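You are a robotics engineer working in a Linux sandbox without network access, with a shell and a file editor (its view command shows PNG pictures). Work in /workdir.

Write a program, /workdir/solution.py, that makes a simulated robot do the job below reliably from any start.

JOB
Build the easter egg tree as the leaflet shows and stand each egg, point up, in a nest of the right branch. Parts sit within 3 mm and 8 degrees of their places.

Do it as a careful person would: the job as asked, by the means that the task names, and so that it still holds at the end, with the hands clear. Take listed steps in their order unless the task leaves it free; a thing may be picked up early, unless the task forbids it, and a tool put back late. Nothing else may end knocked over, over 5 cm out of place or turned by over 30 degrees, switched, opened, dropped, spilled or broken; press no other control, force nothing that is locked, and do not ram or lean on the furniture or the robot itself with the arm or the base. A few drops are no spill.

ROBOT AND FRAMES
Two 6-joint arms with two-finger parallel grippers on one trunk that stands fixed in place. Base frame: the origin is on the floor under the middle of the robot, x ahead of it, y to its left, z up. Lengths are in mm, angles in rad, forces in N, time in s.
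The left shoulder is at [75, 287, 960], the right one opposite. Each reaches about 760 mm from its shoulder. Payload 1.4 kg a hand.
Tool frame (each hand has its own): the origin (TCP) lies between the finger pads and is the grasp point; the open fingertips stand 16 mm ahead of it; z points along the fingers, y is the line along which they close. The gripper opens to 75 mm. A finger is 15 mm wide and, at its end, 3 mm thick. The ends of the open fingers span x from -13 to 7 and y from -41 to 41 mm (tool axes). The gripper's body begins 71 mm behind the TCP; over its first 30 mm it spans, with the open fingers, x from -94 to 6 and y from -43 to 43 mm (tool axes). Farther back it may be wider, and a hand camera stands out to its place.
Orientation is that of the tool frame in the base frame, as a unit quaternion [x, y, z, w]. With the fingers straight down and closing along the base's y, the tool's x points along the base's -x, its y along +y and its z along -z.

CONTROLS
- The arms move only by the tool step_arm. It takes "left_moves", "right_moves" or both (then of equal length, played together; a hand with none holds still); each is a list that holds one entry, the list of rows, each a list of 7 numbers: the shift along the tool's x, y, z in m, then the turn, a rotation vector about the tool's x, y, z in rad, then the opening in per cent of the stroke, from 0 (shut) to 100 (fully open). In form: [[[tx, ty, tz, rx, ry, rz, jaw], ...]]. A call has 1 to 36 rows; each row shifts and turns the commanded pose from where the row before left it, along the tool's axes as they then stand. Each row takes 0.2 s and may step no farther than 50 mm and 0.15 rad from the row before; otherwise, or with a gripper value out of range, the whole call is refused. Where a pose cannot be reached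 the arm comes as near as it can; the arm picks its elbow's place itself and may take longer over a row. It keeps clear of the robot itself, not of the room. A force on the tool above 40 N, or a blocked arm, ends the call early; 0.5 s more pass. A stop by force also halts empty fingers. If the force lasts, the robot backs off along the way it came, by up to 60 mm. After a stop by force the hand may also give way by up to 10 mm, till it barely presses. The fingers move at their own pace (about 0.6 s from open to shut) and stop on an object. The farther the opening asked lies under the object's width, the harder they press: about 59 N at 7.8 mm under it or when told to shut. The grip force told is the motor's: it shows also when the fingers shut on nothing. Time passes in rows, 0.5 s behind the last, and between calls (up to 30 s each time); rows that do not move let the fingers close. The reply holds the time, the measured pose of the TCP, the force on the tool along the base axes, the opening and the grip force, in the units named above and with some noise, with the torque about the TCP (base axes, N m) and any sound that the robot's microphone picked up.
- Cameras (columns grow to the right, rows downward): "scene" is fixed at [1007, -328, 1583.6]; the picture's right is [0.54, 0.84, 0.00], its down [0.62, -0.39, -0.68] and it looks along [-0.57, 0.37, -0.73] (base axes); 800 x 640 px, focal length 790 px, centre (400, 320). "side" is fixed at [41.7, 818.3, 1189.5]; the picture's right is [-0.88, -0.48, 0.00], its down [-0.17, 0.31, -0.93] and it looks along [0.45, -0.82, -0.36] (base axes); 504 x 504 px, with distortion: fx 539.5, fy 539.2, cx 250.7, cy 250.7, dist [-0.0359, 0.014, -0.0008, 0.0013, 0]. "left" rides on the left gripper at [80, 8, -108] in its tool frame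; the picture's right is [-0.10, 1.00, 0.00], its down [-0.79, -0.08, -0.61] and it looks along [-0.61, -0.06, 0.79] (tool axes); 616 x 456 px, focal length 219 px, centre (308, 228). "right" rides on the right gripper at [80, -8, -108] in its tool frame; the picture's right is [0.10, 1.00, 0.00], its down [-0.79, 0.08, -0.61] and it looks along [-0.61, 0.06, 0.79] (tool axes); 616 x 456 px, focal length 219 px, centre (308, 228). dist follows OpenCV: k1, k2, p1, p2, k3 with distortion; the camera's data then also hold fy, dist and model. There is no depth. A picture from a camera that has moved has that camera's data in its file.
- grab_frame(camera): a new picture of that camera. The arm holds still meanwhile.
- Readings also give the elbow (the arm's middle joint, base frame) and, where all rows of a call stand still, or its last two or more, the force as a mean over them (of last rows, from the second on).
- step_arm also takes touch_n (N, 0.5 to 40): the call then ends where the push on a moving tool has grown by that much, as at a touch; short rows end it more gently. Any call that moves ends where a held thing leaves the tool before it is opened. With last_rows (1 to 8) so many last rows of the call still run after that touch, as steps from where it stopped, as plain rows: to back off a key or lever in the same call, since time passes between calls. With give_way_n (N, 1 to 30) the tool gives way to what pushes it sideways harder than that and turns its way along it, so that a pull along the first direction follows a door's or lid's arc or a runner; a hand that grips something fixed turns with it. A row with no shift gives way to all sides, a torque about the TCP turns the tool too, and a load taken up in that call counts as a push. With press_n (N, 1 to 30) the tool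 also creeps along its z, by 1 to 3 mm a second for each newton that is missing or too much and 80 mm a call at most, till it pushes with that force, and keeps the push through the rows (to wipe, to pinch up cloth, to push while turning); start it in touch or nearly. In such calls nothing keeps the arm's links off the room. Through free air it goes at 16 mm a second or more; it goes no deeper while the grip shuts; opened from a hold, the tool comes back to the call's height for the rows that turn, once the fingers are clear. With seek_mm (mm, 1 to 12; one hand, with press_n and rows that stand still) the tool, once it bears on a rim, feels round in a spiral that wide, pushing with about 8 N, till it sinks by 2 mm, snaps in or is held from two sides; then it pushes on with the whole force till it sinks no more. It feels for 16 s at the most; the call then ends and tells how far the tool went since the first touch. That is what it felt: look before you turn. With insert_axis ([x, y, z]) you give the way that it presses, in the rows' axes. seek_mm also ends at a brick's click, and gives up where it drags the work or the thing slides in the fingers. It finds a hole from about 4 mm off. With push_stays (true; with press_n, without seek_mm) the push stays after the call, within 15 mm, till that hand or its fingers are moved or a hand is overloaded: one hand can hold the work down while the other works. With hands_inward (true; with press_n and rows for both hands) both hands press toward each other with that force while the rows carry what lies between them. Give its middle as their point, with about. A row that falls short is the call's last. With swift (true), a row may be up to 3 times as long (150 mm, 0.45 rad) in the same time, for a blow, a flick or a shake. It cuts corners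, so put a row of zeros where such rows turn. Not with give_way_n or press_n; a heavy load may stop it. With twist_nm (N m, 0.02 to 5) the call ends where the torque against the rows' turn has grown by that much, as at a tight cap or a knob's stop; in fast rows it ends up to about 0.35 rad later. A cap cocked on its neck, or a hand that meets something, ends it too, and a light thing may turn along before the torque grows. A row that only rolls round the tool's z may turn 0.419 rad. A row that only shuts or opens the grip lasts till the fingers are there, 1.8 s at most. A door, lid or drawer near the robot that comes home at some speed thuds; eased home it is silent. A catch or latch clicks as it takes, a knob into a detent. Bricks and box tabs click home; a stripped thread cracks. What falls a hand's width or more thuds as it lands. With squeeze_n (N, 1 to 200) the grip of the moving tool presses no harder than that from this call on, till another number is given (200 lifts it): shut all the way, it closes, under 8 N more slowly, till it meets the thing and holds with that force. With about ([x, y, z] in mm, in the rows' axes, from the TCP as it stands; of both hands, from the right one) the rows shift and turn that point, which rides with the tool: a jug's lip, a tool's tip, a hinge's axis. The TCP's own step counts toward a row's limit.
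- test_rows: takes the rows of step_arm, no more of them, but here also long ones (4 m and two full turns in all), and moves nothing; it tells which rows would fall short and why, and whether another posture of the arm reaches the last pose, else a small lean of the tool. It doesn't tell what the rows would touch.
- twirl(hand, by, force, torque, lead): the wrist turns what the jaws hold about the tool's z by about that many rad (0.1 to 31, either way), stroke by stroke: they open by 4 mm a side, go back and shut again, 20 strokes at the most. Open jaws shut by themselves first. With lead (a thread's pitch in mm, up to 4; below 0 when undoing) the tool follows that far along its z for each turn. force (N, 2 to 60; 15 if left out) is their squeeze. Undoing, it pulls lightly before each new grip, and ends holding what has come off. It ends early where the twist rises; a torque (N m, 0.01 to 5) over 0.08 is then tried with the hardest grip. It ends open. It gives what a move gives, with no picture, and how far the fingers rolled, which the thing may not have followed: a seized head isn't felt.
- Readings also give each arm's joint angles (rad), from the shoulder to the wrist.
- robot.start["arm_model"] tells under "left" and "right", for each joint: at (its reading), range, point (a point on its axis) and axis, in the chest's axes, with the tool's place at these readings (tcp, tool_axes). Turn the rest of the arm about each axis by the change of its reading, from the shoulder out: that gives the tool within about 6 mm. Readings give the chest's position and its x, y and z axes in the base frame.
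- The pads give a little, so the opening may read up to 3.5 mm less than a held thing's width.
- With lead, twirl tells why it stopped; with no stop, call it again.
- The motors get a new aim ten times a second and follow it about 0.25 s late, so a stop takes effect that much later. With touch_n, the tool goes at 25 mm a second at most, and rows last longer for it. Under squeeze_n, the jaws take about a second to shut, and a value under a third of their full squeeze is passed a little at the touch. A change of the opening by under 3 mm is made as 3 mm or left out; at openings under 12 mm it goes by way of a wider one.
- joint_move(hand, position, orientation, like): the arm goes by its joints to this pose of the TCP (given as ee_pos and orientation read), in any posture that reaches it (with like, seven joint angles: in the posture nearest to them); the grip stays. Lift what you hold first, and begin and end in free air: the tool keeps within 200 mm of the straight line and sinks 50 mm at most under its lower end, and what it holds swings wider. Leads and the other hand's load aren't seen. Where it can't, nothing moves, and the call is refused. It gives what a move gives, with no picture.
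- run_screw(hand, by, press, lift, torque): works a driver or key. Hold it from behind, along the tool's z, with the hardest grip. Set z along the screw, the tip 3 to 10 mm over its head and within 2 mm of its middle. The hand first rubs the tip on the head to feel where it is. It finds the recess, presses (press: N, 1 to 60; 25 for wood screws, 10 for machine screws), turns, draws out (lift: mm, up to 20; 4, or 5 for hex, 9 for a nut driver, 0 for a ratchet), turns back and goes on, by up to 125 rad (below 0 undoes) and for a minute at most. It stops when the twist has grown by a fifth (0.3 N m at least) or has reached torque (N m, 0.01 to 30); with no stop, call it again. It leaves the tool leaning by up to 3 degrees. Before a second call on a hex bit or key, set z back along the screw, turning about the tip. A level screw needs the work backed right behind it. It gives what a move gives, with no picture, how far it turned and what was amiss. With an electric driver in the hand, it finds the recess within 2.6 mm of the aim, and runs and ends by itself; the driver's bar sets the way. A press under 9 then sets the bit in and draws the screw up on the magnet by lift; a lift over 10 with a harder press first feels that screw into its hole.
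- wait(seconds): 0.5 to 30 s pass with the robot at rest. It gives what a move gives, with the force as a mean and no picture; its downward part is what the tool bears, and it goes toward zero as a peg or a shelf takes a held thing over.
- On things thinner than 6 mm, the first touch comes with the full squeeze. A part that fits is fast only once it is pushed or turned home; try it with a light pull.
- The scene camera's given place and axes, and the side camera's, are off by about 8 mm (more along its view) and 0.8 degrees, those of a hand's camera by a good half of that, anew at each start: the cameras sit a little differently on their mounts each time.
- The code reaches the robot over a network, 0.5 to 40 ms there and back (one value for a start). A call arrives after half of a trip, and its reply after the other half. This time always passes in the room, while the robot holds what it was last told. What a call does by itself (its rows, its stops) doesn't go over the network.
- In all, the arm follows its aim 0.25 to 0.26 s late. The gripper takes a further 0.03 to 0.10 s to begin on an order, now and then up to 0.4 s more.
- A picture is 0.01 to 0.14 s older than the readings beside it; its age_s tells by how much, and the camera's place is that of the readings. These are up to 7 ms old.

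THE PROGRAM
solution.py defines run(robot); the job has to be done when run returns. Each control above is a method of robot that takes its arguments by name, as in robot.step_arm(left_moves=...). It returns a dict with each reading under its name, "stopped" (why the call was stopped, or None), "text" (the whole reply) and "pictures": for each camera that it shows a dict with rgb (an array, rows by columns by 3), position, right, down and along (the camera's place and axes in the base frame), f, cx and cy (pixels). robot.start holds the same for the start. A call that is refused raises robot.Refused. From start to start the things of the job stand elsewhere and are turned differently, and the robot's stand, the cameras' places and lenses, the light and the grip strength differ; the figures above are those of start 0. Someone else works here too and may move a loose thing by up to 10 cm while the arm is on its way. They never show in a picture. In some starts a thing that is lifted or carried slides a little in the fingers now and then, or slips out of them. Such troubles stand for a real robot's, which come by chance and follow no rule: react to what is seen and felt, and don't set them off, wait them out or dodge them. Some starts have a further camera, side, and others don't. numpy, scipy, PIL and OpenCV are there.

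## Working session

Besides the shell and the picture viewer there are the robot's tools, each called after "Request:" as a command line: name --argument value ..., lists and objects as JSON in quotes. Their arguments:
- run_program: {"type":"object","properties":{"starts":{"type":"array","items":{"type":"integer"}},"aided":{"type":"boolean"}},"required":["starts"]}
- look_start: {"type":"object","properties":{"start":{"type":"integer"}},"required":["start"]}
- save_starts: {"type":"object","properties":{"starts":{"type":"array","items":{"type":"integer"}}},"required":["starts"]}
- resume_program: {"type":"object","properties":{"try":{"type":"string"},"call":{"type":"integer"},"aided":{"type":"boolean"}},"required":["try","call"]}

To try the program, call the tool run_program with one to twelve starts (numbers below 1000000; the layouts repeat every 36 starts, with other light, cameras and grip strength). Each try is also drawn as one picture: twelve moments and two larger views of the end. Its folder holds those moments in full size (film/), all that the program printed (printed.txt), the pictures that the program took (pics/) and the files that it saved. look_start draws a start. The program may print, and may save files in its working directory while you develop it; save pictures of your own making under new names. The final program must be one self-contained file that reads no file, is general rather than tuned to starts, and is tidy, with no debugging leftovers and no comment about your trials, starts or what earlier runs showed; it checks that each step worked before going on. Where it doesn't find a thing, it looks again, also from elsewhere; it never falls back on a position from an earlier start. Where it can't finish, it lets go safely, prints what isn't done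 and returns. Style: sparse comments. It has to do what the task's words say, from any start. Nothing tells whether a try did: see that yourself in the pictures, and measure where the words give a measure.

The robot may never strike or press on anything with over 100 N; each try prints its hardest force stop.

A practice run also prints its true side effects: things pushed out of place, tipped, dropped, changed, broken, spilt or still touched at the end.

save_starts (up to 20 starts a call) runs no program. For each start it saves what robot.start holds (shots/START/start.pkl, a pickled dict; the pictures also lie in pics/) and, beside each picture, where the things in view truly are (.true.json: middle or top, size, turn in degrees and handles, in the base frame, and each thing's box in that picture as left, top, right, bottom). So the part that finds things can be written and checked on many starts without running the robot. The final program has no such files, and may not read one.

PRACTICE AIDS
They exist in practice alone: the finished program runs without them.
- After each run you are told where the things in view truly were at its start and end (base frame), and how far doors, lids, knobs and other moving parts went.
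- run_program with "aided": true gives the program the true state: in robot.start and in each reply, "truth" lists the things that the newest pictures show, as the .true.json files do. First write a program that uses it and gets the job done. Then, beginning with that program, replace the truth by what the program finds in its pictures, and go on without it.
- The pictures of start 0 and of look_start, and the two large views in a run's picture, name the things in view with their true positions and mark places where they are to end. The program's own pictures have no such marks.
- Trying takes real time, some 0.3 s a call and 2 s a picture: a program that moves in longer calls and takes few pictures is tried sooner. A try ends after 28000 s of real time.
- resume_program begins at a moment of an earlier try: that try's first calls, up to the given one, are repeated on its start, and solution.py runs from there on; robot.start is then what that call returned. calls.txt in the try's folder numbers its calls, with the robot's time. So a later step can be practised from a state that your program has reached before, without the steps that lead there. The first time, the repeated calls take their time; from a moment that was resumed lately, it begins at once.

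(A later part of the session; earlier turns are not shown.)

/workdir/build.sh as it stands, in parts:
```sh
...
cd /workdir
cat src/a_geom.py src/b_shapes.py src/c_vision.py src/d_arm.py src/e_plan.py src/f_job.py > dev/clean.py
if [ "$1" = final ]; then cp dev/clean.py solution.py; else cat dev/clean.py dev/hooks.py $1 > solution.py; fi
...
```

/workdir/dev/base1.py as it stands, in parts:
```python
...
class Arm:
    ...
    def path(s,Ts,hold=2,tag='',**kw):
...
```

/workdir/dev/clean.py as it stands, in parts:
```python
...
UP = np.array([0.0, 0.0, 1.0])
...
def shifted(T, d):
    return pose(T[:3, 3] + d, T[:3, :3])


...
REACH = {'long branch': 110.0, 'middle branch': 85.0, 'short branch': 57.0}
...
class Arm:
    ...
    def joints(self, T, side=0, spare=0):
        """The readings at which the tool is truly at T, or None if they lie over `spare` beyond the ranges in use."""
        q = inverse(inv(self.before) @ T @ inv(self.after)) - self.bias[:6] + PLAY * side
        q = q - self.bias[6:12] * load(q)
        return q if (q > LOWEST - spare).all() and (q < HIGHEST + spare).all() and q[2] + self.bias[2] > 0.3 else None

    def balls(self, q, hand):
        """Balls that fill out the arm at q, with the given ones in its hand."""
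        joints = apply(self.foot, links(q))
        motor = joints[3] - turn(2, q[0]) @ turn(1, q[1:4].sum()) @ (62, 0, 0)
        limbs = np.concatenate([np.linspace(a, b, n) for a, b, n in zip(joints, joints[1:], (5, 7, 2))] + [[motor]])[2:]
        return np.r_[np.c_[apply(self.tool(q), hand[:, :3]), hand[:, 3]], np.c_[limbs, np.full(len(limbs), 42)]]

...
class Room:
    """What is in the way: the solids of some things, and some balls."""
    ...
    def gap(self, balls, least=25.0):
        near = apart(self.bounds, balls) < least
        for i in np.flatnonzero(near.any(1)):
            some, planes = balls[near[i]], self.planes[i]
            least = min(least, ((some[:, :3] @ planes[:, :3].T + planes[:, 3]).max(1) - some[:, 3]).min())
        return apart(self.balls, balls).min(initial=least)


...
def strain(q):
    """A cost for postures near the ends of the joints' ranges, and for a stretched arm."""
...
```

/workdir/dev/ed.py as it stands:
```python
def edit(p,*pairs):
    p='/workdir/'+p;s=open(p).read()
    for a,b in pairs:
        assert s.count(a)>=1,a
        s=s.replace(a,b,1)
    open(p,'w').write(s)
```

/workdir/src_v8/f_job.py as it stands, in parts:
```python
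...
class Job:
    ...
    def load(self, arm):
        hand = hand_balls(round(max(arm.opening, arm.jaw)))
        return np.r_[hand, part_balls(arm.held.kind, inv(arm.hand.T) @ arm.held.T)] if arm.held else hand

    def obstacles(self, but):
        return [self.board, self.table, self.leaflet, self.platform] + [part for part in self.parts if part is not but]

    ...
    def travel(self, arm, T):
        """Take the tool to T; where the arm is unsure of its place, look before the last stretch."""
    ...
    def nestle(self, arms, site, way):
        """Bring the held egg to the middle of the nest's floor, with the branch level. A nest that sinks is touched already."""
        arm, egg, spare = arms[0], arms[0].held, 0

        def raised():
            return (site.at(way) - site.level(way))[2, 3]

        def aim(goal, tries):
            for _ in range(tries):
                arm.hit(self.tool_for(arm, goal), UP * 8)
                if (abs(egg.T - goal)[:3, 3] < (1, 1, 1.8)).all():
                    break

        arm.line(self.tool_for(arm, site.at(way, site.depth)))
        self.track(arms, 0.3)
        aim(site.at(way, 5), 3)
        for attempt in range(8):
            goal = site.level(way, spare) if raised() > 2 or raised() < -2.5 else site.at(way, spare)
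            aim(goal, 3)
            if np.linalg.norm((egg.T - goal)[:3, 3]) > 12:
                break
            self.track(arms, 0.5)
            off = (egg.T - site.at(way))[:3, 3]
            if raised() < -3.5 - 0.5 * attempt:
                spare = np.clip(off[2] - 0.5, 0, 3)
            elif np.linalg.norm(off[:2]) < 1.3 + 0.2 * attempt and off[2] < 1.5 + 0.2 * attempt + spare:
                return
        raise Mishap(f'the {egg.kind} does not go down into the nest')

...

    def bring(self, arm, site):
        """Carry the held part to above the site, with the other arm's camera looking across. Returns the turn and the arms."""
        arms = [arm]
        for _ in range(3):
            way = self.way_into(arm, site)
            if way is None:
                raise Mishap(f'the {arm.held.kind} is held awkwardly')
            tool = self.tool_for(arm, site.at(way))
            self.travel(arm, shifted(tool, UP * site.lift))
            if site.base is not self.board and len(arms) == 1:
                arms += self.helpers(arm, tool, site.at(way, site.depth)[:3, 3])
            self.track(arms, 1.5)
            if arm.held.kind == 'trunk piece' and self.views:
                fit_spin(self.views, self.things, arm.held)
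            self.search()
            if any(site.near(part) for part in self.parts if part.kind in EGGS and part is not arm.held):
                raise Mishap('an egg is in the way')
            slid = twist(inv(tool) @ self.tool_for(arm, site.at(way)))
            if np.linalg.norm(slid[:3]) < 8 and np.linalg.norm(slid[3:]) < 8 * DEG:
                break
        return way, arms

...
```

```bash
cd /workdir; cp -r src src_v9; cat > /tmp/e.py <<'EOF'
import sys; sys.path.insert(0,'dev')
from ed import edit
edit('src/f_job.py',
("off[2] < 1.5 + 0.2 * attempt + spare:", "off[2] < 1.5 + 0.5 * attempt + spare:"),
('''    def bring(self, arm, site):
''', '''    def above(self, arm, tool, site):
        """The tool's pose over a site; over a nest it is higher where there is room, as the arm may arrive low."""
        room, hand = Room(self.obstacles(arm.held)), self.load(arm)
        for extra in (10, 5) * (site.base.kind in REACH):
            T = shifted(tool, UP * (site.lift + extra))
            if strain(q := arm.joints(T)) < 5 and room.gap(arm.balls(q, hand)) > 8:
                return T
        return shifted(tool, UP * site.lift)

    def bring(self, arm, site):
'''),
("self.travel(arm, shifted(tool, UP * site.lift))", "self.travel(arm, self.above(arm, tool, site))"),
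)
EOF
python3 /tmp/e.py; ./build.sh; export OMP_NUM_THREADS=1; sed -n 1,200p dev/dry.py | head -120
```

```text
2201 dev/clean.py
# kinematic dry run with perfect sight
import sys,os,pickle,json,glob,time
os.makedirs('/tmp/dry%d'%os.getpid(),exist_ok=True);os.chdir('/tmp/dry%d'%os.getpid())
exec(compile(open(os.environ.get('SRC','/workdir/dev/clean.py')).read(),'/workdir/dev/clean.py','exec'))
np.set_printoptions(precision=1,suppress=True,linewidth=200)
def kind_of(n): return n.replace(' easter','').replace('pale work ','').replace('egg tree ','').replace('wooden ','')
def true_pose(o):
    k=kind_of(o['name']);c=np.array(o['centre'])
    if o['tilt']<5: return upright([c[0],c[1],752],0 if k=='board' else (o['yaw']+90*(k=='bird'))*DEG)
    R=turn(2,o['yaw']*DEG)@(turn(1,np.pi/2)@turn(2,.3) if k!='bird' else turn(0,99*DEG))
    if k=='trunk piece' and c[1]>-200 and c[0]<400 and R[0,2]>0: R=turn(2,np.pi)@R
    P=np.concatenate([s.points for s in SHAPES[k]])@R.T
    if FLIP: R=turn(2,FLIP*DEG)@R;P=P@turn(2,FLIP*DEG).T
    t=c-(P.min(0)+P.max(0))/2;t[2]=(740 if c[2]<760 else 752)-P[:,2].min()
    return pose(t,R)
class Mock:
    class Refused(Exception): pass
    def __init__(s,st):
        s.start=pickle.load(open(f'/workdir/shots/{st}/start.pkl','rb'));tr={}
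        for f in glob.glob(f'/workdir/shots/{st}/pics/*.true.json'):
            for o in json.load(open(f))['things']: tr[tuple(o['centre'])]=o
        s.tr=list(tr.values());s.t=0;s.calls=0;s.pics=0
class Dry(Job):
    def survey(s):
        for o in s.robot.tr:
            k=kind_of(o['name'])
            if k=='board': s.board.local=true_pose(o)
            elif k in SHAPES: s.parts.append(Thing(k,true_pose(o),np.ones(6)))
        f=s.loose('foot')[0];s.tree=[f,Thing('peg',upright(f.T[:3,3]),np.ones(6),f)];s.parts.append(s.tree[1])
        for a in s.arms: a.bias[12]=float(os.environ.get('DX',0));a.predict();a.follow([a.home]);a.doubt*=0.01
    def look(s,arms):
        s.robot.pics+=len(arms);return {t:1 for t in s.things}
    def plan(s,part,site,f):
        m=Job.plan(s,part,site,f);m.goal=site;return m
    def review(s,*a):
        s.parts+=GONE;GONE.clear();s.leads=[]
    def forget(s,p):
        T=p.T;Job.forget(s,p);p.local=T;GONE.append(p)
    def pick(s,part,m,site,least):
        W[0]=m.grasp.width
        if VERB or m.cost>12: LOG.append('%s %s c%.0f%s t%.0f%s'%(part.kind.split()[0],m.arm.name[0],m.cost,'*'*(m.site is not m.goal),np.arcsin(m.grasp.T[2,0])/DEG,' rough'*m.grasp.rough))
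        N[0]+=1
        Job.pick(s,part,m,site,least)
    def inspect(s):
        Job.inspect(s)
        if os.environ.get('SQ'):
            for b in s.stack[1::2]:
                t=s.robot.t;s.square(b);LOG.append('sq%.0f'%(s.robot.t-t))
    def relieve(s):
        a=s.steadier
        if a: LOG.append('PAIR' if not s.wants_steadying(s.sites[s.tree[-1]]) else 'SINGLE')
        Job.relieve(s)
    def watch(s,arm,t,*a,**k):
        o=Job.watch(s,arm,t,*a,**k);d=np.linalg.norm(arm.eye.T[:3,3]-t)
        if not o or d>300: LOG.append('watch %s %.0f'%(o,d))
        return o
def fit_spin(*a): pass
Job.views=[]
Dry.search=lambda s,*a:None
FLIP=float(os.environ.get('FLIP',0));GONE=[];W=[0];N=[0];VERB=os.environ.get('V')
def send(s,aims,rest,**o):
    n=0
    for aim in aims:
        w=twist(inv(forward(s.q))@forward(aim));n+=int(max(np.linalg.norm(w[:3])/48,np.linalg.norm(w[3:])/.145))+1
        s.q=np.clip(s.q,aim-s.friction(aim)[1],aim-s.friction(aim)[0])
    s.robot.t+=.2*(n+rest)+.5;s.robot.calls+=1
    s.opening=s.jaw if s.jaw else W[0];s.predict()
Arm.send=send
def print(*a):
    if 'placed' not in a: LOG.append('!'+' '.join(map(str,a)))
    if sum(l[0]=='!' for l in LOG)>2: raise KeyError('many')
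if __name__=='__main__':
  for st in map(int,sys.argv[1:]):
    LOG=[];GONE.clear();N[0]=0;t0=time.time();rb=Mock(st);j=Dry(rb)
    try: j.build();j.withdraw()
    except (Mishap,KeyError) as e: LOG.append('FAIL '+str(e))
    sys.stdout.write('%d: picks %d sim %.0fs pics %d cpu %.0fs | %s\n'%(st,N[0],rb.t,rb.pics,time.time()-t0,' | '.join(LOG)));sys.stdout.flush()
```

```bash
cd /workdir; export OMP_NUM_THREADS=1; (python3 dev/dry.py 4 > /tmp/d4.txt 2>&1 &) ; (python3 dev/dry.py 19 > /tmp/d19.txt 2>&1 &); cat src/a_geom.py src/b_shapes.py
```

```text
from collections import Counter
from functools import cache
from itertools import product, takewhile
from types import SimpleNamespace

import cv2
import numpy as np
from scipy import ndimage
from scipy.linalg import block_diag
from scipy.spatial import ConvexHull
from scipy.spatial.distance import cdist
from scipy.spatial.transform import Rotation

DEG = np.pi / 180
UP = np.array([0.0, 0.0, 1.0])


# ---------------------------------------------------------------- poses

def turn(axis, angle):
    c, s = np.cos(angle), np.sin(angle)
    i, j = (axis + 1) % 3, (axis + 2) % 3
    R = np.eye(3)
    R[i, i] = R[j, j] = c
    R[j, i], R[i, j] = s, -s
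    return R


def pose(p=(0, 0, 0), R=np.eye(3)):
    T = np.eye(4)
    T[:3, :3], T[:3, 3] = R, p
    return T


def upright(p, yaw=0.0):
    return pose(p, turn(2, yaw))


def inv(T):
    return pose(-T[:3, :3].T @ T[:3, 3], T[:3, :3].T)


def apply(T, points):
    return np.asarray(points) @ T[:3, :3].T + T[:3, 3]


def rotvec(R):
    return Rotation.from_matrix(R).as_rotvec()


def screw(d):
    return pose(d[:3], Rotation.from_rotvec(d[3:]).as_matrix())


def twist(T):
    return np.r_[T[:3, 3], rotvec(T[:3, :3])]


def shifted(T, d):
    return pose(T[:3, 3] + d, T[:3, :3])


def lean(T):
    return np.arccos(np.clip(T[2, 2], -1, 1))


def slant(A, B):
    return lean(inv(A) @ B)


def heading(T):
    return np.arctan2(T[1, 0] - T[0, 1], T[0, 0] + T[1, 1])


def wrap(angle, period=2 * np.pi):
    return (angle + period / 2) % period - period / 2


def unit(v):
    return v / np.maximum(np.linalg.norm(v, axis=-1, keepdims=True), 1e-9)


def skew(v):
    return np.array([[0, -v[2], v[1]], [v[2], 0, -v[0]], [-v[1], v[0], 0]])


# ---------------------------------------------------------------- shapes (mm)

class Solid:
    """A convex piece of one stuff. Only its edges within the heights `span` are looked for in pictures."""

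    def __init__(self, points, stuff, span=(-np.inf, np.inf)):
        points = np.asarray(points, float)
        hull = ConvexHull(points)
        self.planes, face = np.unique(hull.equations.round(4), axis=0, return_inverse=True)
        i, k = np.nonzero((hull.neighbors > np.arange(len(face))[:, None]) & (face[hull.neighbors] != face[:, None]))
        self.ends = points[np.c_[hull.simplices[i, (k + 1) % 3], hull.simplices[i, (k + 2) % 3]]]
        self.faces = np.c_[face[i], face[hull.neighbors[i, k]]]
        self.sharp = self.planes[self.faces, :3].prod(1).sum(1) < 0.5
        self.triangles, self.normals = points[hull.simplices], hull.equations[:, :3]
        self.points, self.stuff, self.span = points[hull.vertices], STUFFS.index(stuff), span
        self.centre = (points.min(0) + points.max(0)) / 2
        self.radius = np.linalg.norm(points - self.centre, axis=1).max()

    def distance(self, points):
        return (points @ self.planes[:, :3].T + self.planes[:, 3]).max(1)


def box(x, y, z):
    return [(a, b, c) for a in x for b in y for c in z]


def lathe(profile, x=0.0, n=28):
    a = np.arange(n) * 2 * np.pi / n
    return np.concatenate([np.c_[x + r * np.cos(a), r * np.sin(a), np.full(n, z)] for r, z in profile])


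def slab(outline, half):
    return [(x, y, z) for x, z in outline for y in (-half, half)]


def peg(z0, z1):
    return Solid(box((-6.1, 6.1), (-6.1, 6.1), (z0, z1)), 'trunk')


def board_shape():
    rim = ((2.3, 0), (0.7, -0.7), (0, -2.3), (0, -9.5), (0.9, -11.3))
    return [Solid([p for cut, z in rim for p in box((cut - 149.8, 149.8 - cut), (cut - 370, 370 - cut), (z,))], 'board')]


def foot_shape():
    return [Solid(lathe([(60.8, 7.3), (59.5, 15.5), (29.3, FOOT_TOP)], n=48), 'foot'), Solid(lathe([(67, 0), (67, 6.8)]), 'board', UNSEEN)]


def branch_shape(reach):
    bar = [box(side * np.array(x), side * np.array(y), (0, BAR_TOP - 0.2))
           for side in (-1, 1) for x, y in (((7, reach - 21), (-12.3, 12.3)), ((-7, 7), (7, 12.3)))]
    return [Solid(points, 'branch') for points in bar] + [
        Solid(lathe([(22.2, 0.6), (22.9, 6), (22.9, NEST_TOP)], x), 'nest') for x in (-reach, reach)]


def shell(a, b):
    """Points on an egg, at the angles a from its blunt end and b round it."""
    width = 20.85 * np.sin(a) * (1 + 0.14 * np.cos(a) + 0.05 * np.cos(a) ** 2)
    return np.c_[width * np.cos(b), width * np.sin(b), 27.4 - 28 * np.cos(a)]


def egg_shape(stuff):
    return [Solid(shell(*np.array(list(product(np.linspace(0.2, np.pi - 0.2, 13), np.arange(0, 360, 18) * DEG))).T), stuff)]


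@cache
def egg_paint():
    """Four flowers and two rings of pins: points from the belly, their normals, and how pale each is beside the rest."""
    marks = [(91.2 + 22.5 * r * np.sin(k * 15 * DEG), 30 * r * np.cos(k * 15 * DEG), (-r) ** k / r ** (k - 1))
             for r in (0.68, 1) for k in range(24)]
    marks += [(90.6 + side * far, 11.25 * k, -pale * (-1) ** k) for side in (-1, 1) for far, pale in ((40.8, 1), (51, 0.7)) for k in range(8)]
    marks += [(90.6 + side * far, b, -0.5) for side in (-1, 1) for far, b in ((0, 0), (8, 45), (22, 45), (31, 0), (31, 25), (31, -25))]
    a, b, pale = np.concatenate([np.array(marks) + (0, 90 * k, 0) for k in range(4)]).T * [[DEG], [DEG], [1]]
    points = shell(a, b)
    return np.float32(points - UP * EGG_BELLY), np.float32(unit(np.cross(shell(a, b + 1e-3) - points, shell(a + 1e-3, b) - points))), np.float32(pale - pale.mean())


def bird_shape():
    tail = [(-24.5, 56.5), (-28.7, 50), (-19.5, 32), (-11, 42)]
    belly = [(-19.5, 32), (-10, 25), (0.8, 22.7), (10.5, 23.7), (21, 33), (5, 43.3), (-11, 42)]
    head = [(21, 33), (22.7, 47), (22, 54.5), (17, 59.7), (9.5, 54.5), (5, 43.3)]
    beak = [(22.7, 47), (28, 51.5), (22, 54.5)]
    return [Solid(slab(WING, 7.4), 'red'), Solid(lathe([(13.5, 0), (13.5, 21.8), (11.5, 24.3)]), 'bird')] + [
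        Solid(slab(outline, 7.2), 'bird') for outline in (tail, belly, head, beak)]


def hand_shape(opening):
    solids = [Solid(box((-94, 6), (-46, 46), (-101, -68)), 'grip', UNSEEN),
              Solid(lathe([(33, -101), (33, -200)], -44, 8), 'grip', UNSEEN),
              Solid(box((-20, 92), (-20, 20), (-140, -103)), 'grip', UNSEEN)]
    for side in (-1, 1):
        rings = [box((back, 6.5), side * (opening / 2 + np.array([-0.4, thick])), (z,)) for z, back, thick in
                 ((14, -5.5, 2.2), (-11, -24.3, 6.4), (-37, -43, 16.7), (-58, -92, 24), (-80, -94, 24))]
        solids += [Solid(a + b, 'grip', (-28, 20)) for a, b in zip(rings, rings[1:])]
    return solids


# Log colour beside that of the board (red over green, green over blue, brightness): the path that shade and gloss
# take each stuff along, and the spread about it. The grip stands for all that is grey.
COLOURS = {
    'table': ([(-0.30, -0.08, -0.55), (-0.30, -0.12, -0.27), (-0.27, -0.14, -0.1)], (0.032, 0.034, 0.2)),
    'board': ([(0.03, 0.05, -0.25), (0, 0, 0), (-0.04, -0.05, 0.15)], (0.018, 0.024, 0.16)),
    'trunk': ([(0.29, 0.22, -1.12), (0.18, 0, -0.75)], (0.033, 0.045, 0.3)),
    'foot': ([(0.53, 0.19, -1.2), (0.31, -0.06, -0.8), (0.03, -0.21, -0.2)], (0.06, 0.045, 0.22)),
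    'branch': ([(-0.25, 0.05, -0.2), (-0.5, 0.15, -0.8), (-0.47, 0.22, -1.2)], (0.08, 0.065, 0.22)),
    'nest': ([(0.04, 0.3, -0.15), (0.14, 0.46, -1.0)], (0.028, 0.07, 0.24)),
    'red': ([(0.5, 0, -0.8), (1.03, -0.09, -1.0), (0.2, -0.21, -0.1)], (0.11, 0.08, 0.24)),
    'blue': ([(-0.13, -0.38, -0.5), (-0.28, -0.63, -0.66), (-0.55, -0.85, -0.72)], (0.055, 0.045, 0.33)),
    'yellow': ([(0.04, 0.3, 0), (0.13, 0.7, -0.5), (0.14, 1.2, -0.55)], (0.04, 0.14, 0.28)),
    'bird': ([(0.08, 0.14, -0.7), (-0.06, -0.05, 0.1)], (0.022, 0.032, 0.24)),
    'grip': ([(-0.03, -0.12, -1.3), (-0.14, -0.28, -0.9), (-0.09, -0.23, 0.2)], (0.04, 0.05, 0.45)),
}
STUFFS = list(COLOURS)
PALE, REDS, GREENS, OCHRES = ([STUFFS.index(stuff) for stuff in kin.split()]
                              for kin in ('board bird', 'red foot trunk', 'table branch', 'nest yellow trunk'))
UNSEEN = (0, 0)
BOARD_LEVEL, FOOT_TOP, TRUNK_TOP, BAR_TOP, NEST_TOP, NEST_FLOOR, EGG_BELLY = 752.0, 26.0, 34.0, 12.0, 17.3, 5.7, 22.0
WING = [(-14.6, 38.7), (8.2, 33.5), (-3.1, 27.1)]
REACH = {'long branch': 110.0, 'middle branch': 85.0, 'short branch': 57.0}
EGGS = {'red egg': 'long branch', 'blue egg': 'middle branch', 'yellow egg': 'short branch'}
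PEGS = {'peg': (FOOT_TOP, 42.0), 'trunk piece': (TRUNK_TOP, 62.0)}
SHAPES = {
    'board': board_shape(),
    'foot': foot_shape(),
    'peg': [peg(FOOT_TOP + 1.2, 42)],
    'trunk piece': [Solid(lathe([(13.55, 0), (13.55, TRUNK_TOP)]), 'trunk'), peg(TRUNK_TOP, 62)],
    'bird': bird_shape(),
    'forearm': [Solid(lathe([(42, -30), (42, 300)], n=8), 'grip', UNSEEN)],
    **{kind: branch_shape(reach) for kind, reach in REACH.items()},
    **{kind: egg_shape(kind.split()[0]) for kind in EGGS},
}


class Body:
    """A pose on a parent (None: the room), with its covariance in the body's own axes."""

    def __init__(self, T, spread=(1, 1, 1, 1, 1, 1), parent=None):
        self.put(T, spread, parent)

    @property
    def T(self):
        return self.parent.T @ self.local if self.parent else self.local

    def put(self, T, spread, parent=None):
        self.parent, self.local, self.cov = parent, inv(parent.T) @ T if parent else T, np.zeros((6, 6))
        self.loosen(spread)

    def loosen(self, spread):
        """Add doubt: mm along and degrees about the base axes."""
        R = np.kron(np.eye(2), self.T[:3, :3])
        self.cov = self.cov + R.T @ np.diag((np.array(spread) * np.repeat([1, DEG], 3)) ** 2) @ R

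    def tether(self, place, spread):
        """Take it to lie within `spread` mm of this place on its parent, whatever earlier pictures seemed to show."""
        self.local = pose(place, self.local[:3, :3])
        self.cov = block_diag(np.diag(np.square(spread)), self.cov[3:, 3:])

    def straighten(self, spread):
        """Take it to lean on its parent by no more than about `spread` degrees."""
        self.local = upright(self.local[:3, 3], heading(self.local))
        self.cov = block_diag(self.cov[:3, :3], np.eye(2) * (spread * DEG) ** 2, self.cov[5, 5])

    def chain(self):
        return [self] + (self.parent.chain() if self.parent else [])

    def levelled(self):
        """The pose that it would have if neither it nor anything under it leaned."""
        T = upright(self.local[:3, 3], heading(self.local))
        return self.parent.levelled() @ T if self.parent else T


class Thing(Body):
    def __init__(self, kind, T, spread, parent=None):
        super().__init__(T, spread, parent)
        self.kind, self.solids = kind, SHAPES.get(kind)


def cast(things, eye, rays):
    """Where rays from the eye first meet the things: depth, index of the thing, stuff and surface normal."""
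    n = len(rays)
    depth, owner, stuff, normal = np.full(n, 1e4), np.full(n, -1), np.zeros(n, int), np.zeros((n, 3))
    for index, thing in enumerate(things):
        T = thing.T
        origin, local = apply(inv(T), eye), rays @ T[:3, :3]
        for solid in thing.solids:
            to = solid.centre - origin
            near = np.flatnonzero(to @ to - np.maximum(local @ to, 0) ** 2 < solid.radius ** 2)
            if not len(near):
                continue
            slope = local[near] @ solid.planes[:, :3].T
            t = -(solid.planes[:, :3] @ origin + solid.planes[:, 3]) / np.where(slope == 0, 1e-12, slope)
            enter = np.where(slope < 0, t, -np.inf)
            first = enter.max(1)
            hit = (first < np.where(slope < 0, np.inf, t).min(1)) & (first > 20) & (first < depth[near])
            k = near[hit]
            depth[k], owner[k], stuff[k] = first[hit], index, solid.stuff
            normal[k] = solid.planes[enter[hit].argmax(1), :3] @ T[:3, :3].T
    return depth, owner, stuff, normal
```

```bash
cd /workdir; sed -n 1,330p src/c_vision.py
```

```text
# ---------------------------------------------------------------- seeing

def mode(samples, start, width):
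    for _ in range(6):
        weight = np.exp(-0.5 * (((samples - start) / width) ** 2).sum(1))
        start = (weight @ samples + 2 * start) / (weight.sum() + 2)
    return start


TONE_LEAST, TONE_STEP, TONE_CELLS = np.array([-0.9, -1.1, -2.4]), np.array([0.016, 0.02, 0.15]), (140, 140, 22)


@cache
def colour_table():
    """The odds of each stuff, on a grid of colours."""
    cells, table = np.float32(np.indices(TONE_CELLS).reshape(3, -1).T * TONE_STEP + TONE_LEAST), []
    for path, spread in COLOURS.values():
        beads = np.concatenate([np.linspace(a, b, 8) for a, b in zip(path, path[1:])])
        table.append(((1 + cdist(cells / spread, beads / spread, 'sqeuclidean') / 8) ** -5.5).mean(1) / np.prod(spread) / 16)
    return np.float32(table)


def camera(picture):
    return pose(picture['position'], Rotation.from_matrix(np.c_[picture['right'], picture['down'], picture['along']]).as_matrix())


class View:
    """A picture from a camera whose pose is the body `eye`."""

    def __init__(self, picture, eye):
        self.eye, self.f = eye, picture['f']
        self.centre = np.array([picture['cx'], picture['cy']]) - 0.5
        self.rgb = cv2.GaussianBlur(np.asarray(picture['rgb'], np.float32), (0, 0), 0.6)
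        self.size = np.array(self.rgb.shape[1::-1])
        r, g, b = np.log(self.rgb + 8).transpose(2, 0, 1)
        self.tone = np.stack([r - g, g - b, (r + g + b) / 3], -1)

    def project(self, points):
        c = apply(inv(self.eye.T), points)
        return c[..., :2] / np.maximum(c[..., 2:], 1e-3) * self.f + self.centre

    def inside(self, u, border=0):
        return ((u >= border) & (u <= self.size - 1 - border)).all(-1)

    def rays(self, u):
        return unit(np.c_[(u - self.centre) / self.f, np.ones(len(u))])

    def cast(self, things, u):
        T = self.eye.T
        return cast(things, T[:3, 3], self.rays(u) @ T[:3, :3].T)

    def grid(self, step):
        return np.mgrid[:self.size[1]:step, :self.size[0]:step][::-1].transpose(1, 2, 0)

    def at(self, image, u):
        u = np.rint(np.clip(u, 0, self.size - 1)).astype(int)
        return image[u[..., 1], u[..., 0]]

    def balance(self, things, board=None):
        """Rate each pixel as each stuff, with the board and the table setting the colours. Returns the board's."""
        u = self.grid(8).reshape(-1, 2)
        tones, on_board = self.at(self.tone, u), self.cast(things, u)[2] == STUFFS.index('board')
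        width, step = np.array([0.05, 0.07, 0.4]), np.mean(COLOURS['table'][0], 0)
        if board is None:
            fits = [np.exp(-0.5 * (((tones[:, None] - tones[on_board][::5] - d) / width) ** 2).sum(2)) for d in (0, step)]
            board = tones[on_board][::5][(fits[0][on_board].sum(0) * fits[1].sum(0)).argmax()]
        board = mode(tones[on_board], board, width)
        table = mode(tones[~on_board], board + step, width)
        light = table - step if (self.at(self.rgb, u)[on_board, 0] > 250).sum() > 0.3 * on_board.sum() else board
        cells = [np.ravel_multi_index(np.moveaxis(np.rint((self.tone - zero - TONE_LEAST) / TONE_STEP).astype(int), 2, 0), TONE_CELLS, 'clip')
                 for zero in (light, board)]
        self.odds = np.array([odds[cells[i in PALE]] for i, odds in enumerate(colour_table())])
        # For each stuff: 1 where a pixel may be of it, -1 where it is plainly another, 0 where that cannot be told.
        rival = self.odds[:-1].max(0)
        agree = self.odds > rival / 5
        agree[PALE] = agree[PALE].any(0)
        akin = agree.copy()
        for kin in (REDS, GREENS, OCHRES):
            akin[kin] |= agree[kin].any(0)
        self.verdict = (np.int8(agree) - ~akin) * (rival > np.maximum(self.odds[-1], 0.3))
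        return board

    def verdicts(self, stuff, u):
        col, row = np.moveaxis(np.clip(u + 0.5, 0, self.size - 1).astype(int), -1, 0)
        return self.verdict[stuff, row, col] * self.inside(u)

    def samples(self, things, wanted, margin):
        """Points on the wanted things, in the camera's axes, with their stuffs; small patches get more than their share."""
        u = np.mgrid[-margin:self.size[0] + margin:6, -margin:self.size[1] + margin:6].reshape(2, -1).T
        depth, owner, stuff, _ = self.cast(things, u)
        patch = (owner + 1) * len(STUFFS) + stuff
        chance = np.sqrt(32 / np.bincount(patch)[patch]) * np.array([thing in wanted for thing in things] + [False])[owner]
        keep = np.random.default_rng(0).random(len(u)) < chance
        return self.rays(u[keep]) * depth[keep, None], stuff[keep]

    def discord(self, points, stuff, moves=np.zeros((1, 6))):
        """For each small move of the camera, the share of the points that fall on a wrong colour."""
        c = points - moves[:, None, :3] - np.cross(moves[:, None, 3:], points)
        verdict = self.verdicts(stuff, c[..., :2] / np.maximum(c[..., 2:], 1) * self.f + self.centre)
        return ((verdict < 0).sum(1) + 5) / ((verdict != 0).sum(1) + 20)

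    def align(self, things, wanted, cov, rng):
        """Move the camera, within the doubt `cov`, to where the picture's colours best agree with the things."""
        root, (points, stuff) = np.linalg.cholesky(cov), self.samples(things, wanted, 48)
        tries, best = rng.normal(size=(900, 6)), np.zeros((1, 6))
        for _ in range(7):
            tries = np.r_[best, tries]
            best = tries[np.argsort(self.discord(points, stuff, tries @ root.T) + 0.006 * (tries ** 2).sum(1))[:20]]
            tries = best[rng.integers(20, size=250)] + rng.multivariate_normal(np.zeros(6), np.cov(best.T) * 0.4, 250)
        self.eye.local = self.eye.local @ screw(root @ best[0])

    def locate(self, things, wanted, enough=0.45, widenings=(0, 2, 10, 4, 40)):
        """Fit the camera to the edges of the wanted things, by way of their colours if need be. Returns the fit's merit."""
        eye, start, cov, rng = self.eye, self.eye.local, self.eye.cov, np.random.default_rng(0)
        best, wide = (-np.inf, start), cov + np.diag(np.repeat([2, 0.01], 3) ** 2)
        for i, widening in enumerate(widenings):
            eye.local, eye.cov = best[1] if i % 2 else start, wide * widening if widening else cov
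            if widening:
                self.align(things, wanted, eye.cov, rng)
            refine([self], things, [eye], (12, 6, 3), wanted)
            found, off = self.last.found, twist(inv(start) @ eye.local)
            merit = found.sum() / (len(found) + 20) - 2 * self.discord(*self.samples(things, wanted, 0))[0]
            best = max(best, (merit - 0.02 * np.sqrt(off @ np.linalg.solve(wide, off)), eye.local), key=lambda fit: fit[0])
            if best[0] > enough:
                break
        merit, eye.local = best
        return merit

    def outline(self, things, wanted):
        """Points on the visible edges of the wanted things, their normals in the picture and what is on either side."""
        eye, parts = self.eye.T[:3, 3], []
        for thing in wanted:
            T = thing.T
            origin = apply(inv(T), eye)
            for solid in thing.solids:
                front = (solid.planes[:, :3] @ origin + solid.planes[:, 3] > 0)[solid.faces]
                ends = solid.ends[(front[:, 0] != front[:, 1]) | (front.all(1) & solid.sharp)]
                gap = (6 if thing.kind == 'board' else 3) * max(np.linalg.norm(origin - solid.centre), 100) / self.f
                marks = np.r_[0, np.cumsum(np.linalg.norm(ends[:, 1] - ends[:, 0], axis=1))]
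                along = np.arange(gap / 2, marks[-1], gap)
                k = np.searchsorted(marks, along) - 1
                way = unit(ends[k, 1] - ends[k, 0])
                x = ends[k, 0] + way * (along - marks[k])[:, None]
                rows = np.c_[x, apply(T, x), way @ T[:3, :3].T, np.full(len(x), things.index(thing))]
                ringed = (thing.kind in EGGS) & (rows[:, 5] < BOARD_LEVEL + 10)
                parts.append(rows[(x[:, 2] > solid.span[0]) & (x[:, 2] < solid.span[1]) & ~ringed])
        rows = np.concatenate(parts)
        rows = rows[self.inside(self.project(rows[:, 3:6]), 4)]
        local, world, way, owner = rows[:, :3], rows[:, 3:6], rows[:, 6:9], rows[:, 9].astype(int)
        u, far = self.project(world), np.linalg.norm(world - eye, axis=1)
        n = unit(self.project(world + 0.1 * way) - u) @ [[0, 1], [-1, 0]]
        depth, met, stuff, normal = (a.reshape(3, len(u), *a.shape[1:])
                                     for a in self.cast(things, np.r_[u, u - 1.2 * n, u + 1.2 * n]))
        hidden = (depth[0] < far - 1) | ((met[1:] != owner) & (depth[1:] < far - 8)).any(0) | (met[1:] != owner).all(0)
        plain = (stuff[1] == stuff[2]) & ((normal[1] * normal[2]).sum(1) > 0.8) & (abs(depth[1] - depth[2]) < 8)
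        keep = ~hidden & ~plain & (stuff[1:] != STUFFS.index('grip')).any(0)
        outward = (met[1] == owner) * 1.0 - (met[2] == owner)
        return SimpleNamespace(local=local[keep], owner=owner[keep], u=u[keep], n=n[keep], sides=stuff[1:, keep], outward=outward[keep])

    def across(self, m, steps):
        """The colours at these steps (pixels) across the outline m, and where they were taken."""
        line = np.float32(m.u[:, None] + m.n[:, None] * steps[:, None])
        beside = np.float32(m.n @ [[0, 1], [-1, 0]])[:, None]
        if not len(line):
            return np.zeros((0, len(steps), 3)), line
        return sum(cv2.remap(self.rgb, line + k * beside, None, cv2.INTER_LINEAR, borderMode=cv2.BORDER_REPLICATE)
                   for k in (-1, 0, 1)) / 3, line

    def match(self, things, wanted, reach):
        """The outline, with the best edge within reach (pixels) across each point and how good that edge is."""
        m = self.outline(things, wanted)
        steps = np.arange(-reach - 5, reach + 5.1, 0.5)
        rgb, line = self.across(m, steps)
        slope = np.linalg.norm(np.gradient(rgb, axis=1), axis=2) * 2
        pixel = np.rint(np.clip(line, 0, self.size - 1)).astype(int)
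        first, second = (self.odds[side[:, None], pixel[..., 1], pixel[..., 0]] for side in m.sides)
        vote = ndimage.uniform_filter1d((first - second) / (first + second + 1), 7, axis=1)
        change = (np.roll(vote, 6, 1) - np.roll(vote, -6, 1)) / 2
        alike = np.isin(m.sides, [STUFFS.index('bird'), STUFFS.index('board')]).all(0) | (m.sides[0] == m.sides[1])
        trust = np.where(alike[:, None], 0.3 * (reach < 5), np.clip(change + 0.2 * (reach < 5), 0, 1))
        peak = (slope >= np.roll(slope, 1, 1)) & (slope >= np.roll(slope, -1, 1)) & (abs(steps) <= reach) & (slope > 2.5)
        merit = peak * trust * np.minimum(slope / 12, 1)
        j = np.clip((merit * slope ** 0.3 * np.exp(-0.5 * (steps / reach) ** 2)).argmax(1), 1, len(steps) - 2)
        a, b, c = (slope[np.arange(len(j)), j + k] for k in (-1, 0, 1))
        m.goal = m.u + m.n * (steps[j] + np.clip(0.25 * (a - c) / np.minimum(a - 2 * b + c, -1e-6), -1, 1))[:, None]
        m.weight = merit[np.arange(len(j)), j]
        return m


def refine(views, things, free, reaches, wanted=None):
    """Move the free bodies until the things' outlines lie on the edges in the views.

    Returns, for each thing, how many outline points were in sight and which share of them found an edge.
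    """
    priors = [(vars(body).pop('rest', body.local), np.linalg.inv(body.cov)) for body in free]
    for reach in reaches:
        matches = [view.match(things, wanted or things, reach) for view in views]
        for tolerance in np.array([1, 0.7, 0.5, 0.4]) * reach / 4 + 0.3:
            H, g = block_diag(*[P for _, P in priors]), np.concatenate(
                [P @ twist(inv(body.local) @ rest) for body, (rest, P) in zip(free, priors)])
            poses = np.array([thing.T for thing in things])
            for view, m in zip(views, matches):
                world = np.einsum('nij,nj->ni', poses[m.owner, :3], np.c_[m.local, np.ones(len(m.local))])
                m.miss = ((m.goal - view.project(world)) * m.n).sum(1)
                c = apply(inv(view.eye.T), world)
                push = (np.c_[m.n, -(m.n * c[:, :2]).sum(1) / c[:, 2]] * view.f / c[:, 2:]) @ view.eye.T[:3, :3].T
                J = np.zeros((len(world), 6 * len(free)))
                for i, body in enumerate(free):
                    sign = np.array([body in thing.chain() for thing in things])[m.owner] * 1.0 - (body is view.eye)
                    k, T = np.flatnonzero(sign), body.T
                    along = push[k] @ T[:3, :3] * sign[k, None]
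                    J[k, 6 * i:6 * i + 6] = np.c_[along, np.cross(apply(inv(T), world[k]), along)]
                weight = m.weight / (1 + (m.miss / tolerance) ** 2) ** 2 / max(0.7, tolerance) ** 2
                # Blur and shade shift and swell each outline as a whole, by a part of a pixel.
                slack = np.c_[0.2 * m.n, 0.4 * m.outward][:, None] * (m.owner[:, None] == np.unique(m.owner))[..., None]
                rows = np.c_[J, m.miss, slack.reshape(len(J), 3 * slack.shape[1])]
                M, n = rows.T @ (rows * weight[:, None]), len(g) + 1
                M = M[:n, :n] - M[:n, n:] @ np.linalg.solve(M[n:, n:] + np.eye(len(M) - n), M[n:, :n])
                H, g = H + M[:-1, :-1], g + M[:-1, -1]
            for body, d in zip(free, np.linalg.solve(H, g).reshape(-1, 6)):
                body.local = body.local @ screw(d)
    cov = np.linalg.inv(H)
    for i, body in enumerate(free):
        body.cov = cov[6 * i:6 * i + 6, 6 * i:6 * i + 6]
    for view, m in zip(views, matches):
        view.last, m.found = m, (m.weight > 0.05) & (abs(m.miss) < 1)
    owner, found = np.concatenate([m.owner for m in matches]), np.concatenate([m.found for m in matches])
    return {thing: ((owner == i).sum(), found[owner == i].sum() / max((owner == i).sum(), 1)) for i, thing in enumerate(things)}


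# ---------------------------------------------------------------- finding

LYING_EGG, STANDING_EGG = (4, 4, 0.5, 1.5, 1.5, 15), (4, 4, 0.3, 0.3, 0.3, 2)


def resting(kind):
    """The ways a thing can rest on a level surface, as poses about a point of that surface."""
    def spun(T, step, end=360):
        return [upright((0, 0, 0), yaw) @ T for yaw in np.arange(0, end, step) * DEG]

    if kind in REACH:
        return spun(np.eye(4), 4, 180)
    if kind == 'bird':
        sides = [pose((0, 32 * s, 13.5), turn(0, 99 * s * DEG)) for s in (-1, 1)]
        return spun(np.eye(4), 8) + spun(sides[0], 8) + spun(sides[1], 8)
    lying = pose((-24, 0, 13.5), turn(1, np.pi / 2)) if kind == 'trunk piece' else pose((-21.3, 0, 27), turn(1, 104 * DEG))
    return [np.eye(4)] + ([] if kind == 'foot' else spun(lying, 15))


@cache
def skin(kind):
    """Points spread over a thing's surface, with their normals, the area each stands for and their stuff."""
    rng, parts = np.random.default_rng(0), []
    solids = [solid for solid in SHAPES[kind] if solid.span != UNSEEN]
    for solid in solids:
        t = solid.triangles
        area = np.linalg.norm(np.cross(t[:, 1] - t[:, 0], t[:, 2] - t[:, 0]), axis=1) / 2
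        k = rng.choice(len(t), 400, p=area / area.sum())
        points = np.einsum('nk,nkj->nj', rng.dirichlet([1, 1, 1], 400), t[k])
        bare = np.flatnonzero(np.all([(other.distance(points) > 0.19) | (other is solid) for other in solids], 0))
        few = bare[:180 // len(solids)]
        parts.append((points[few], solid.normals[k[few]], np.full(len(few), area.sum() * len(bare) / 400 / len(few)),
                      np.full(len(few), solid.stuff)))
    return [np.concatenate(a) for a in zip(*parts)]


def likeness(views, things, thing):
    """A thing's pixels: the share with a wrong colour and that in sight (of its worst piece), and the count with the right one."""
    points, normals, area, stuff = skin(thing.kind)
    piece = np.unique(stuff + 0.5 * (points[:, 0] > 0) * (stuff == STUFFS.index('nest')), return_inverse=True)[1]
    points, normals, tally, shown = apply(thing.T, points), normals @ thing.T[:3, :3].T, 0, 0
    for view in views:
        to_eye, u = view.eye.T[:3, 3] - points, view.project(points)
        far = np.linalg.norm(to_eye, axis=1)
        facing, bare = (to_eye * normals).sum(1) / far, view.cast(things, u)[0] > far - 1.5
        pixels, verdict = area * facing * (facing > 0.3) * (view.f / far) ** 2, view.verdicts(stuff, u) * bare
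        tally = tally + np.array([np.bincount(piece, pixels * view.inside(u) * (verdict == sign)) for sign in (-1, 0, 1)])
        shown = np.maximum(shown, (np.bincount(piece, pixels * bare * view.inside(u)) + 1) / (np.bincount(piece, pixels) + 1))
    return SimpleNamespace(wrong=(tally[0] / ((1, 0.5, 1) @ tally + 30)).max(), right=tally[2].sum(), shown=shown.min())


def gains(view, things):
    """For every third pixel: how much better each stuff explains it than the things do, and their depth."""
    u = view.grid(3)
    depth, _, stuff, _ = view.cast(things, u.reshape(-1, 2))
    odds, stuff = view.odds[:, ::3, ::3], stuff.reshape(u.shape[:2])
    known = np.where(stuff < 2, odds[:2].max(0), np.take_along_axis(odds, stuff[None], 0)[0])
    return np.clip(np.log((odds + 1) / (known + 1)), -2.5, 2.5) * view.verdict[:, ::3, ::3].any(0), depth.reshape(u.shape[:2])


def evidence(views, maps, surface, T, shifts):
    """How much a thing posed at T and moved by each of the shifts adds to explaining the views."""
    points, normals, area, stuff = surface
    points, normals, total = apply(T, points), normals @ T[:3, :3].T, 0
    for view, (gain, depth) in zip(views, maps):
        to_eye = view.eye.T[:3, 3] - points - shifts[:, None]
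        far = np.linalg.norm(to_eye, axis=2)
        pixels = area * np.maximum((to_eye * normals).sum(2), 0) * view.f ** 2 / far ** 3
        u = view.project(points + shifts[:, None])
        col, row = np.moveaxis(((np.clip(u, 0, view.size - 3) + 1.5) / 3).astype(int), 2, 0)
        total = total + (gain[stuff, row, col] * pixels * view.inside(u) * (depth[row, col] > far - 6)).sum(1)
    return total


def candidates(views, things, kind, spots, seats):
    """The likeliest poses of one more thing of this kind, resting on one of the spots, and the seats that it may be in."""
    maps, surface, rests = [gains(view, things) for view in views], skin(kind), resting(kind)
    hint = 0
    for view, (gain, _) in zip(views, maps):
        near, u = ndimage.uniform_filter(gain[SHAPES[kind][0].stuff], 3), view.project(spots + UP * 16)
        hint = hint + np.maximum(near[tuple((np.clip(u, 0, view.size - 1)[:, ::-1] / 3).astype(int).T)], 0) * view.inside(u)
    spots = spots[np.argsort(-hint)[:max(min((hint > 0.5).sum(), 900), 1)]]
    scores = np.array([evidence(views, maps, surface, T, spots) for T in rests])
    ways, least = np.array([T[:3, 2] for T in rests]), max(0.2 * scores.max(), 30)
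    found = []
    for standing in (True, False) * 4:
        i, j = np.unravel_index((scores * ((ways[:, 2:] > 0.5) == standing)).argmax(), scores.shape)
        if scores[i, j] > least:
            found.append(shifted(rests[i], spots[j]))
            scores[np.ix_(np.linalg.norm(ways - ways[i], axis=1) < 1, np.linalg.norm(spots - spots[j], axis=1) < 14)] = 0
    return found, [T for T in seats if evidence(views, maps, surface, T, np.zeros((1, 3)))[0] > least]


def wings(view, things):
    """The red patches in a view that have pale wood all round them and are none of the things, each as its pixels."""
    red = view.odds[REDS].max(0) > np.delete(view.odds, REDS, 0).max(0)
    pale = view.odds[PALE].max(0) > np.delete(view.odds, PALE, 0).max(0) / 4
    labels, found = ndimage.label(red, np.ones((3, 3)))[0], []
```

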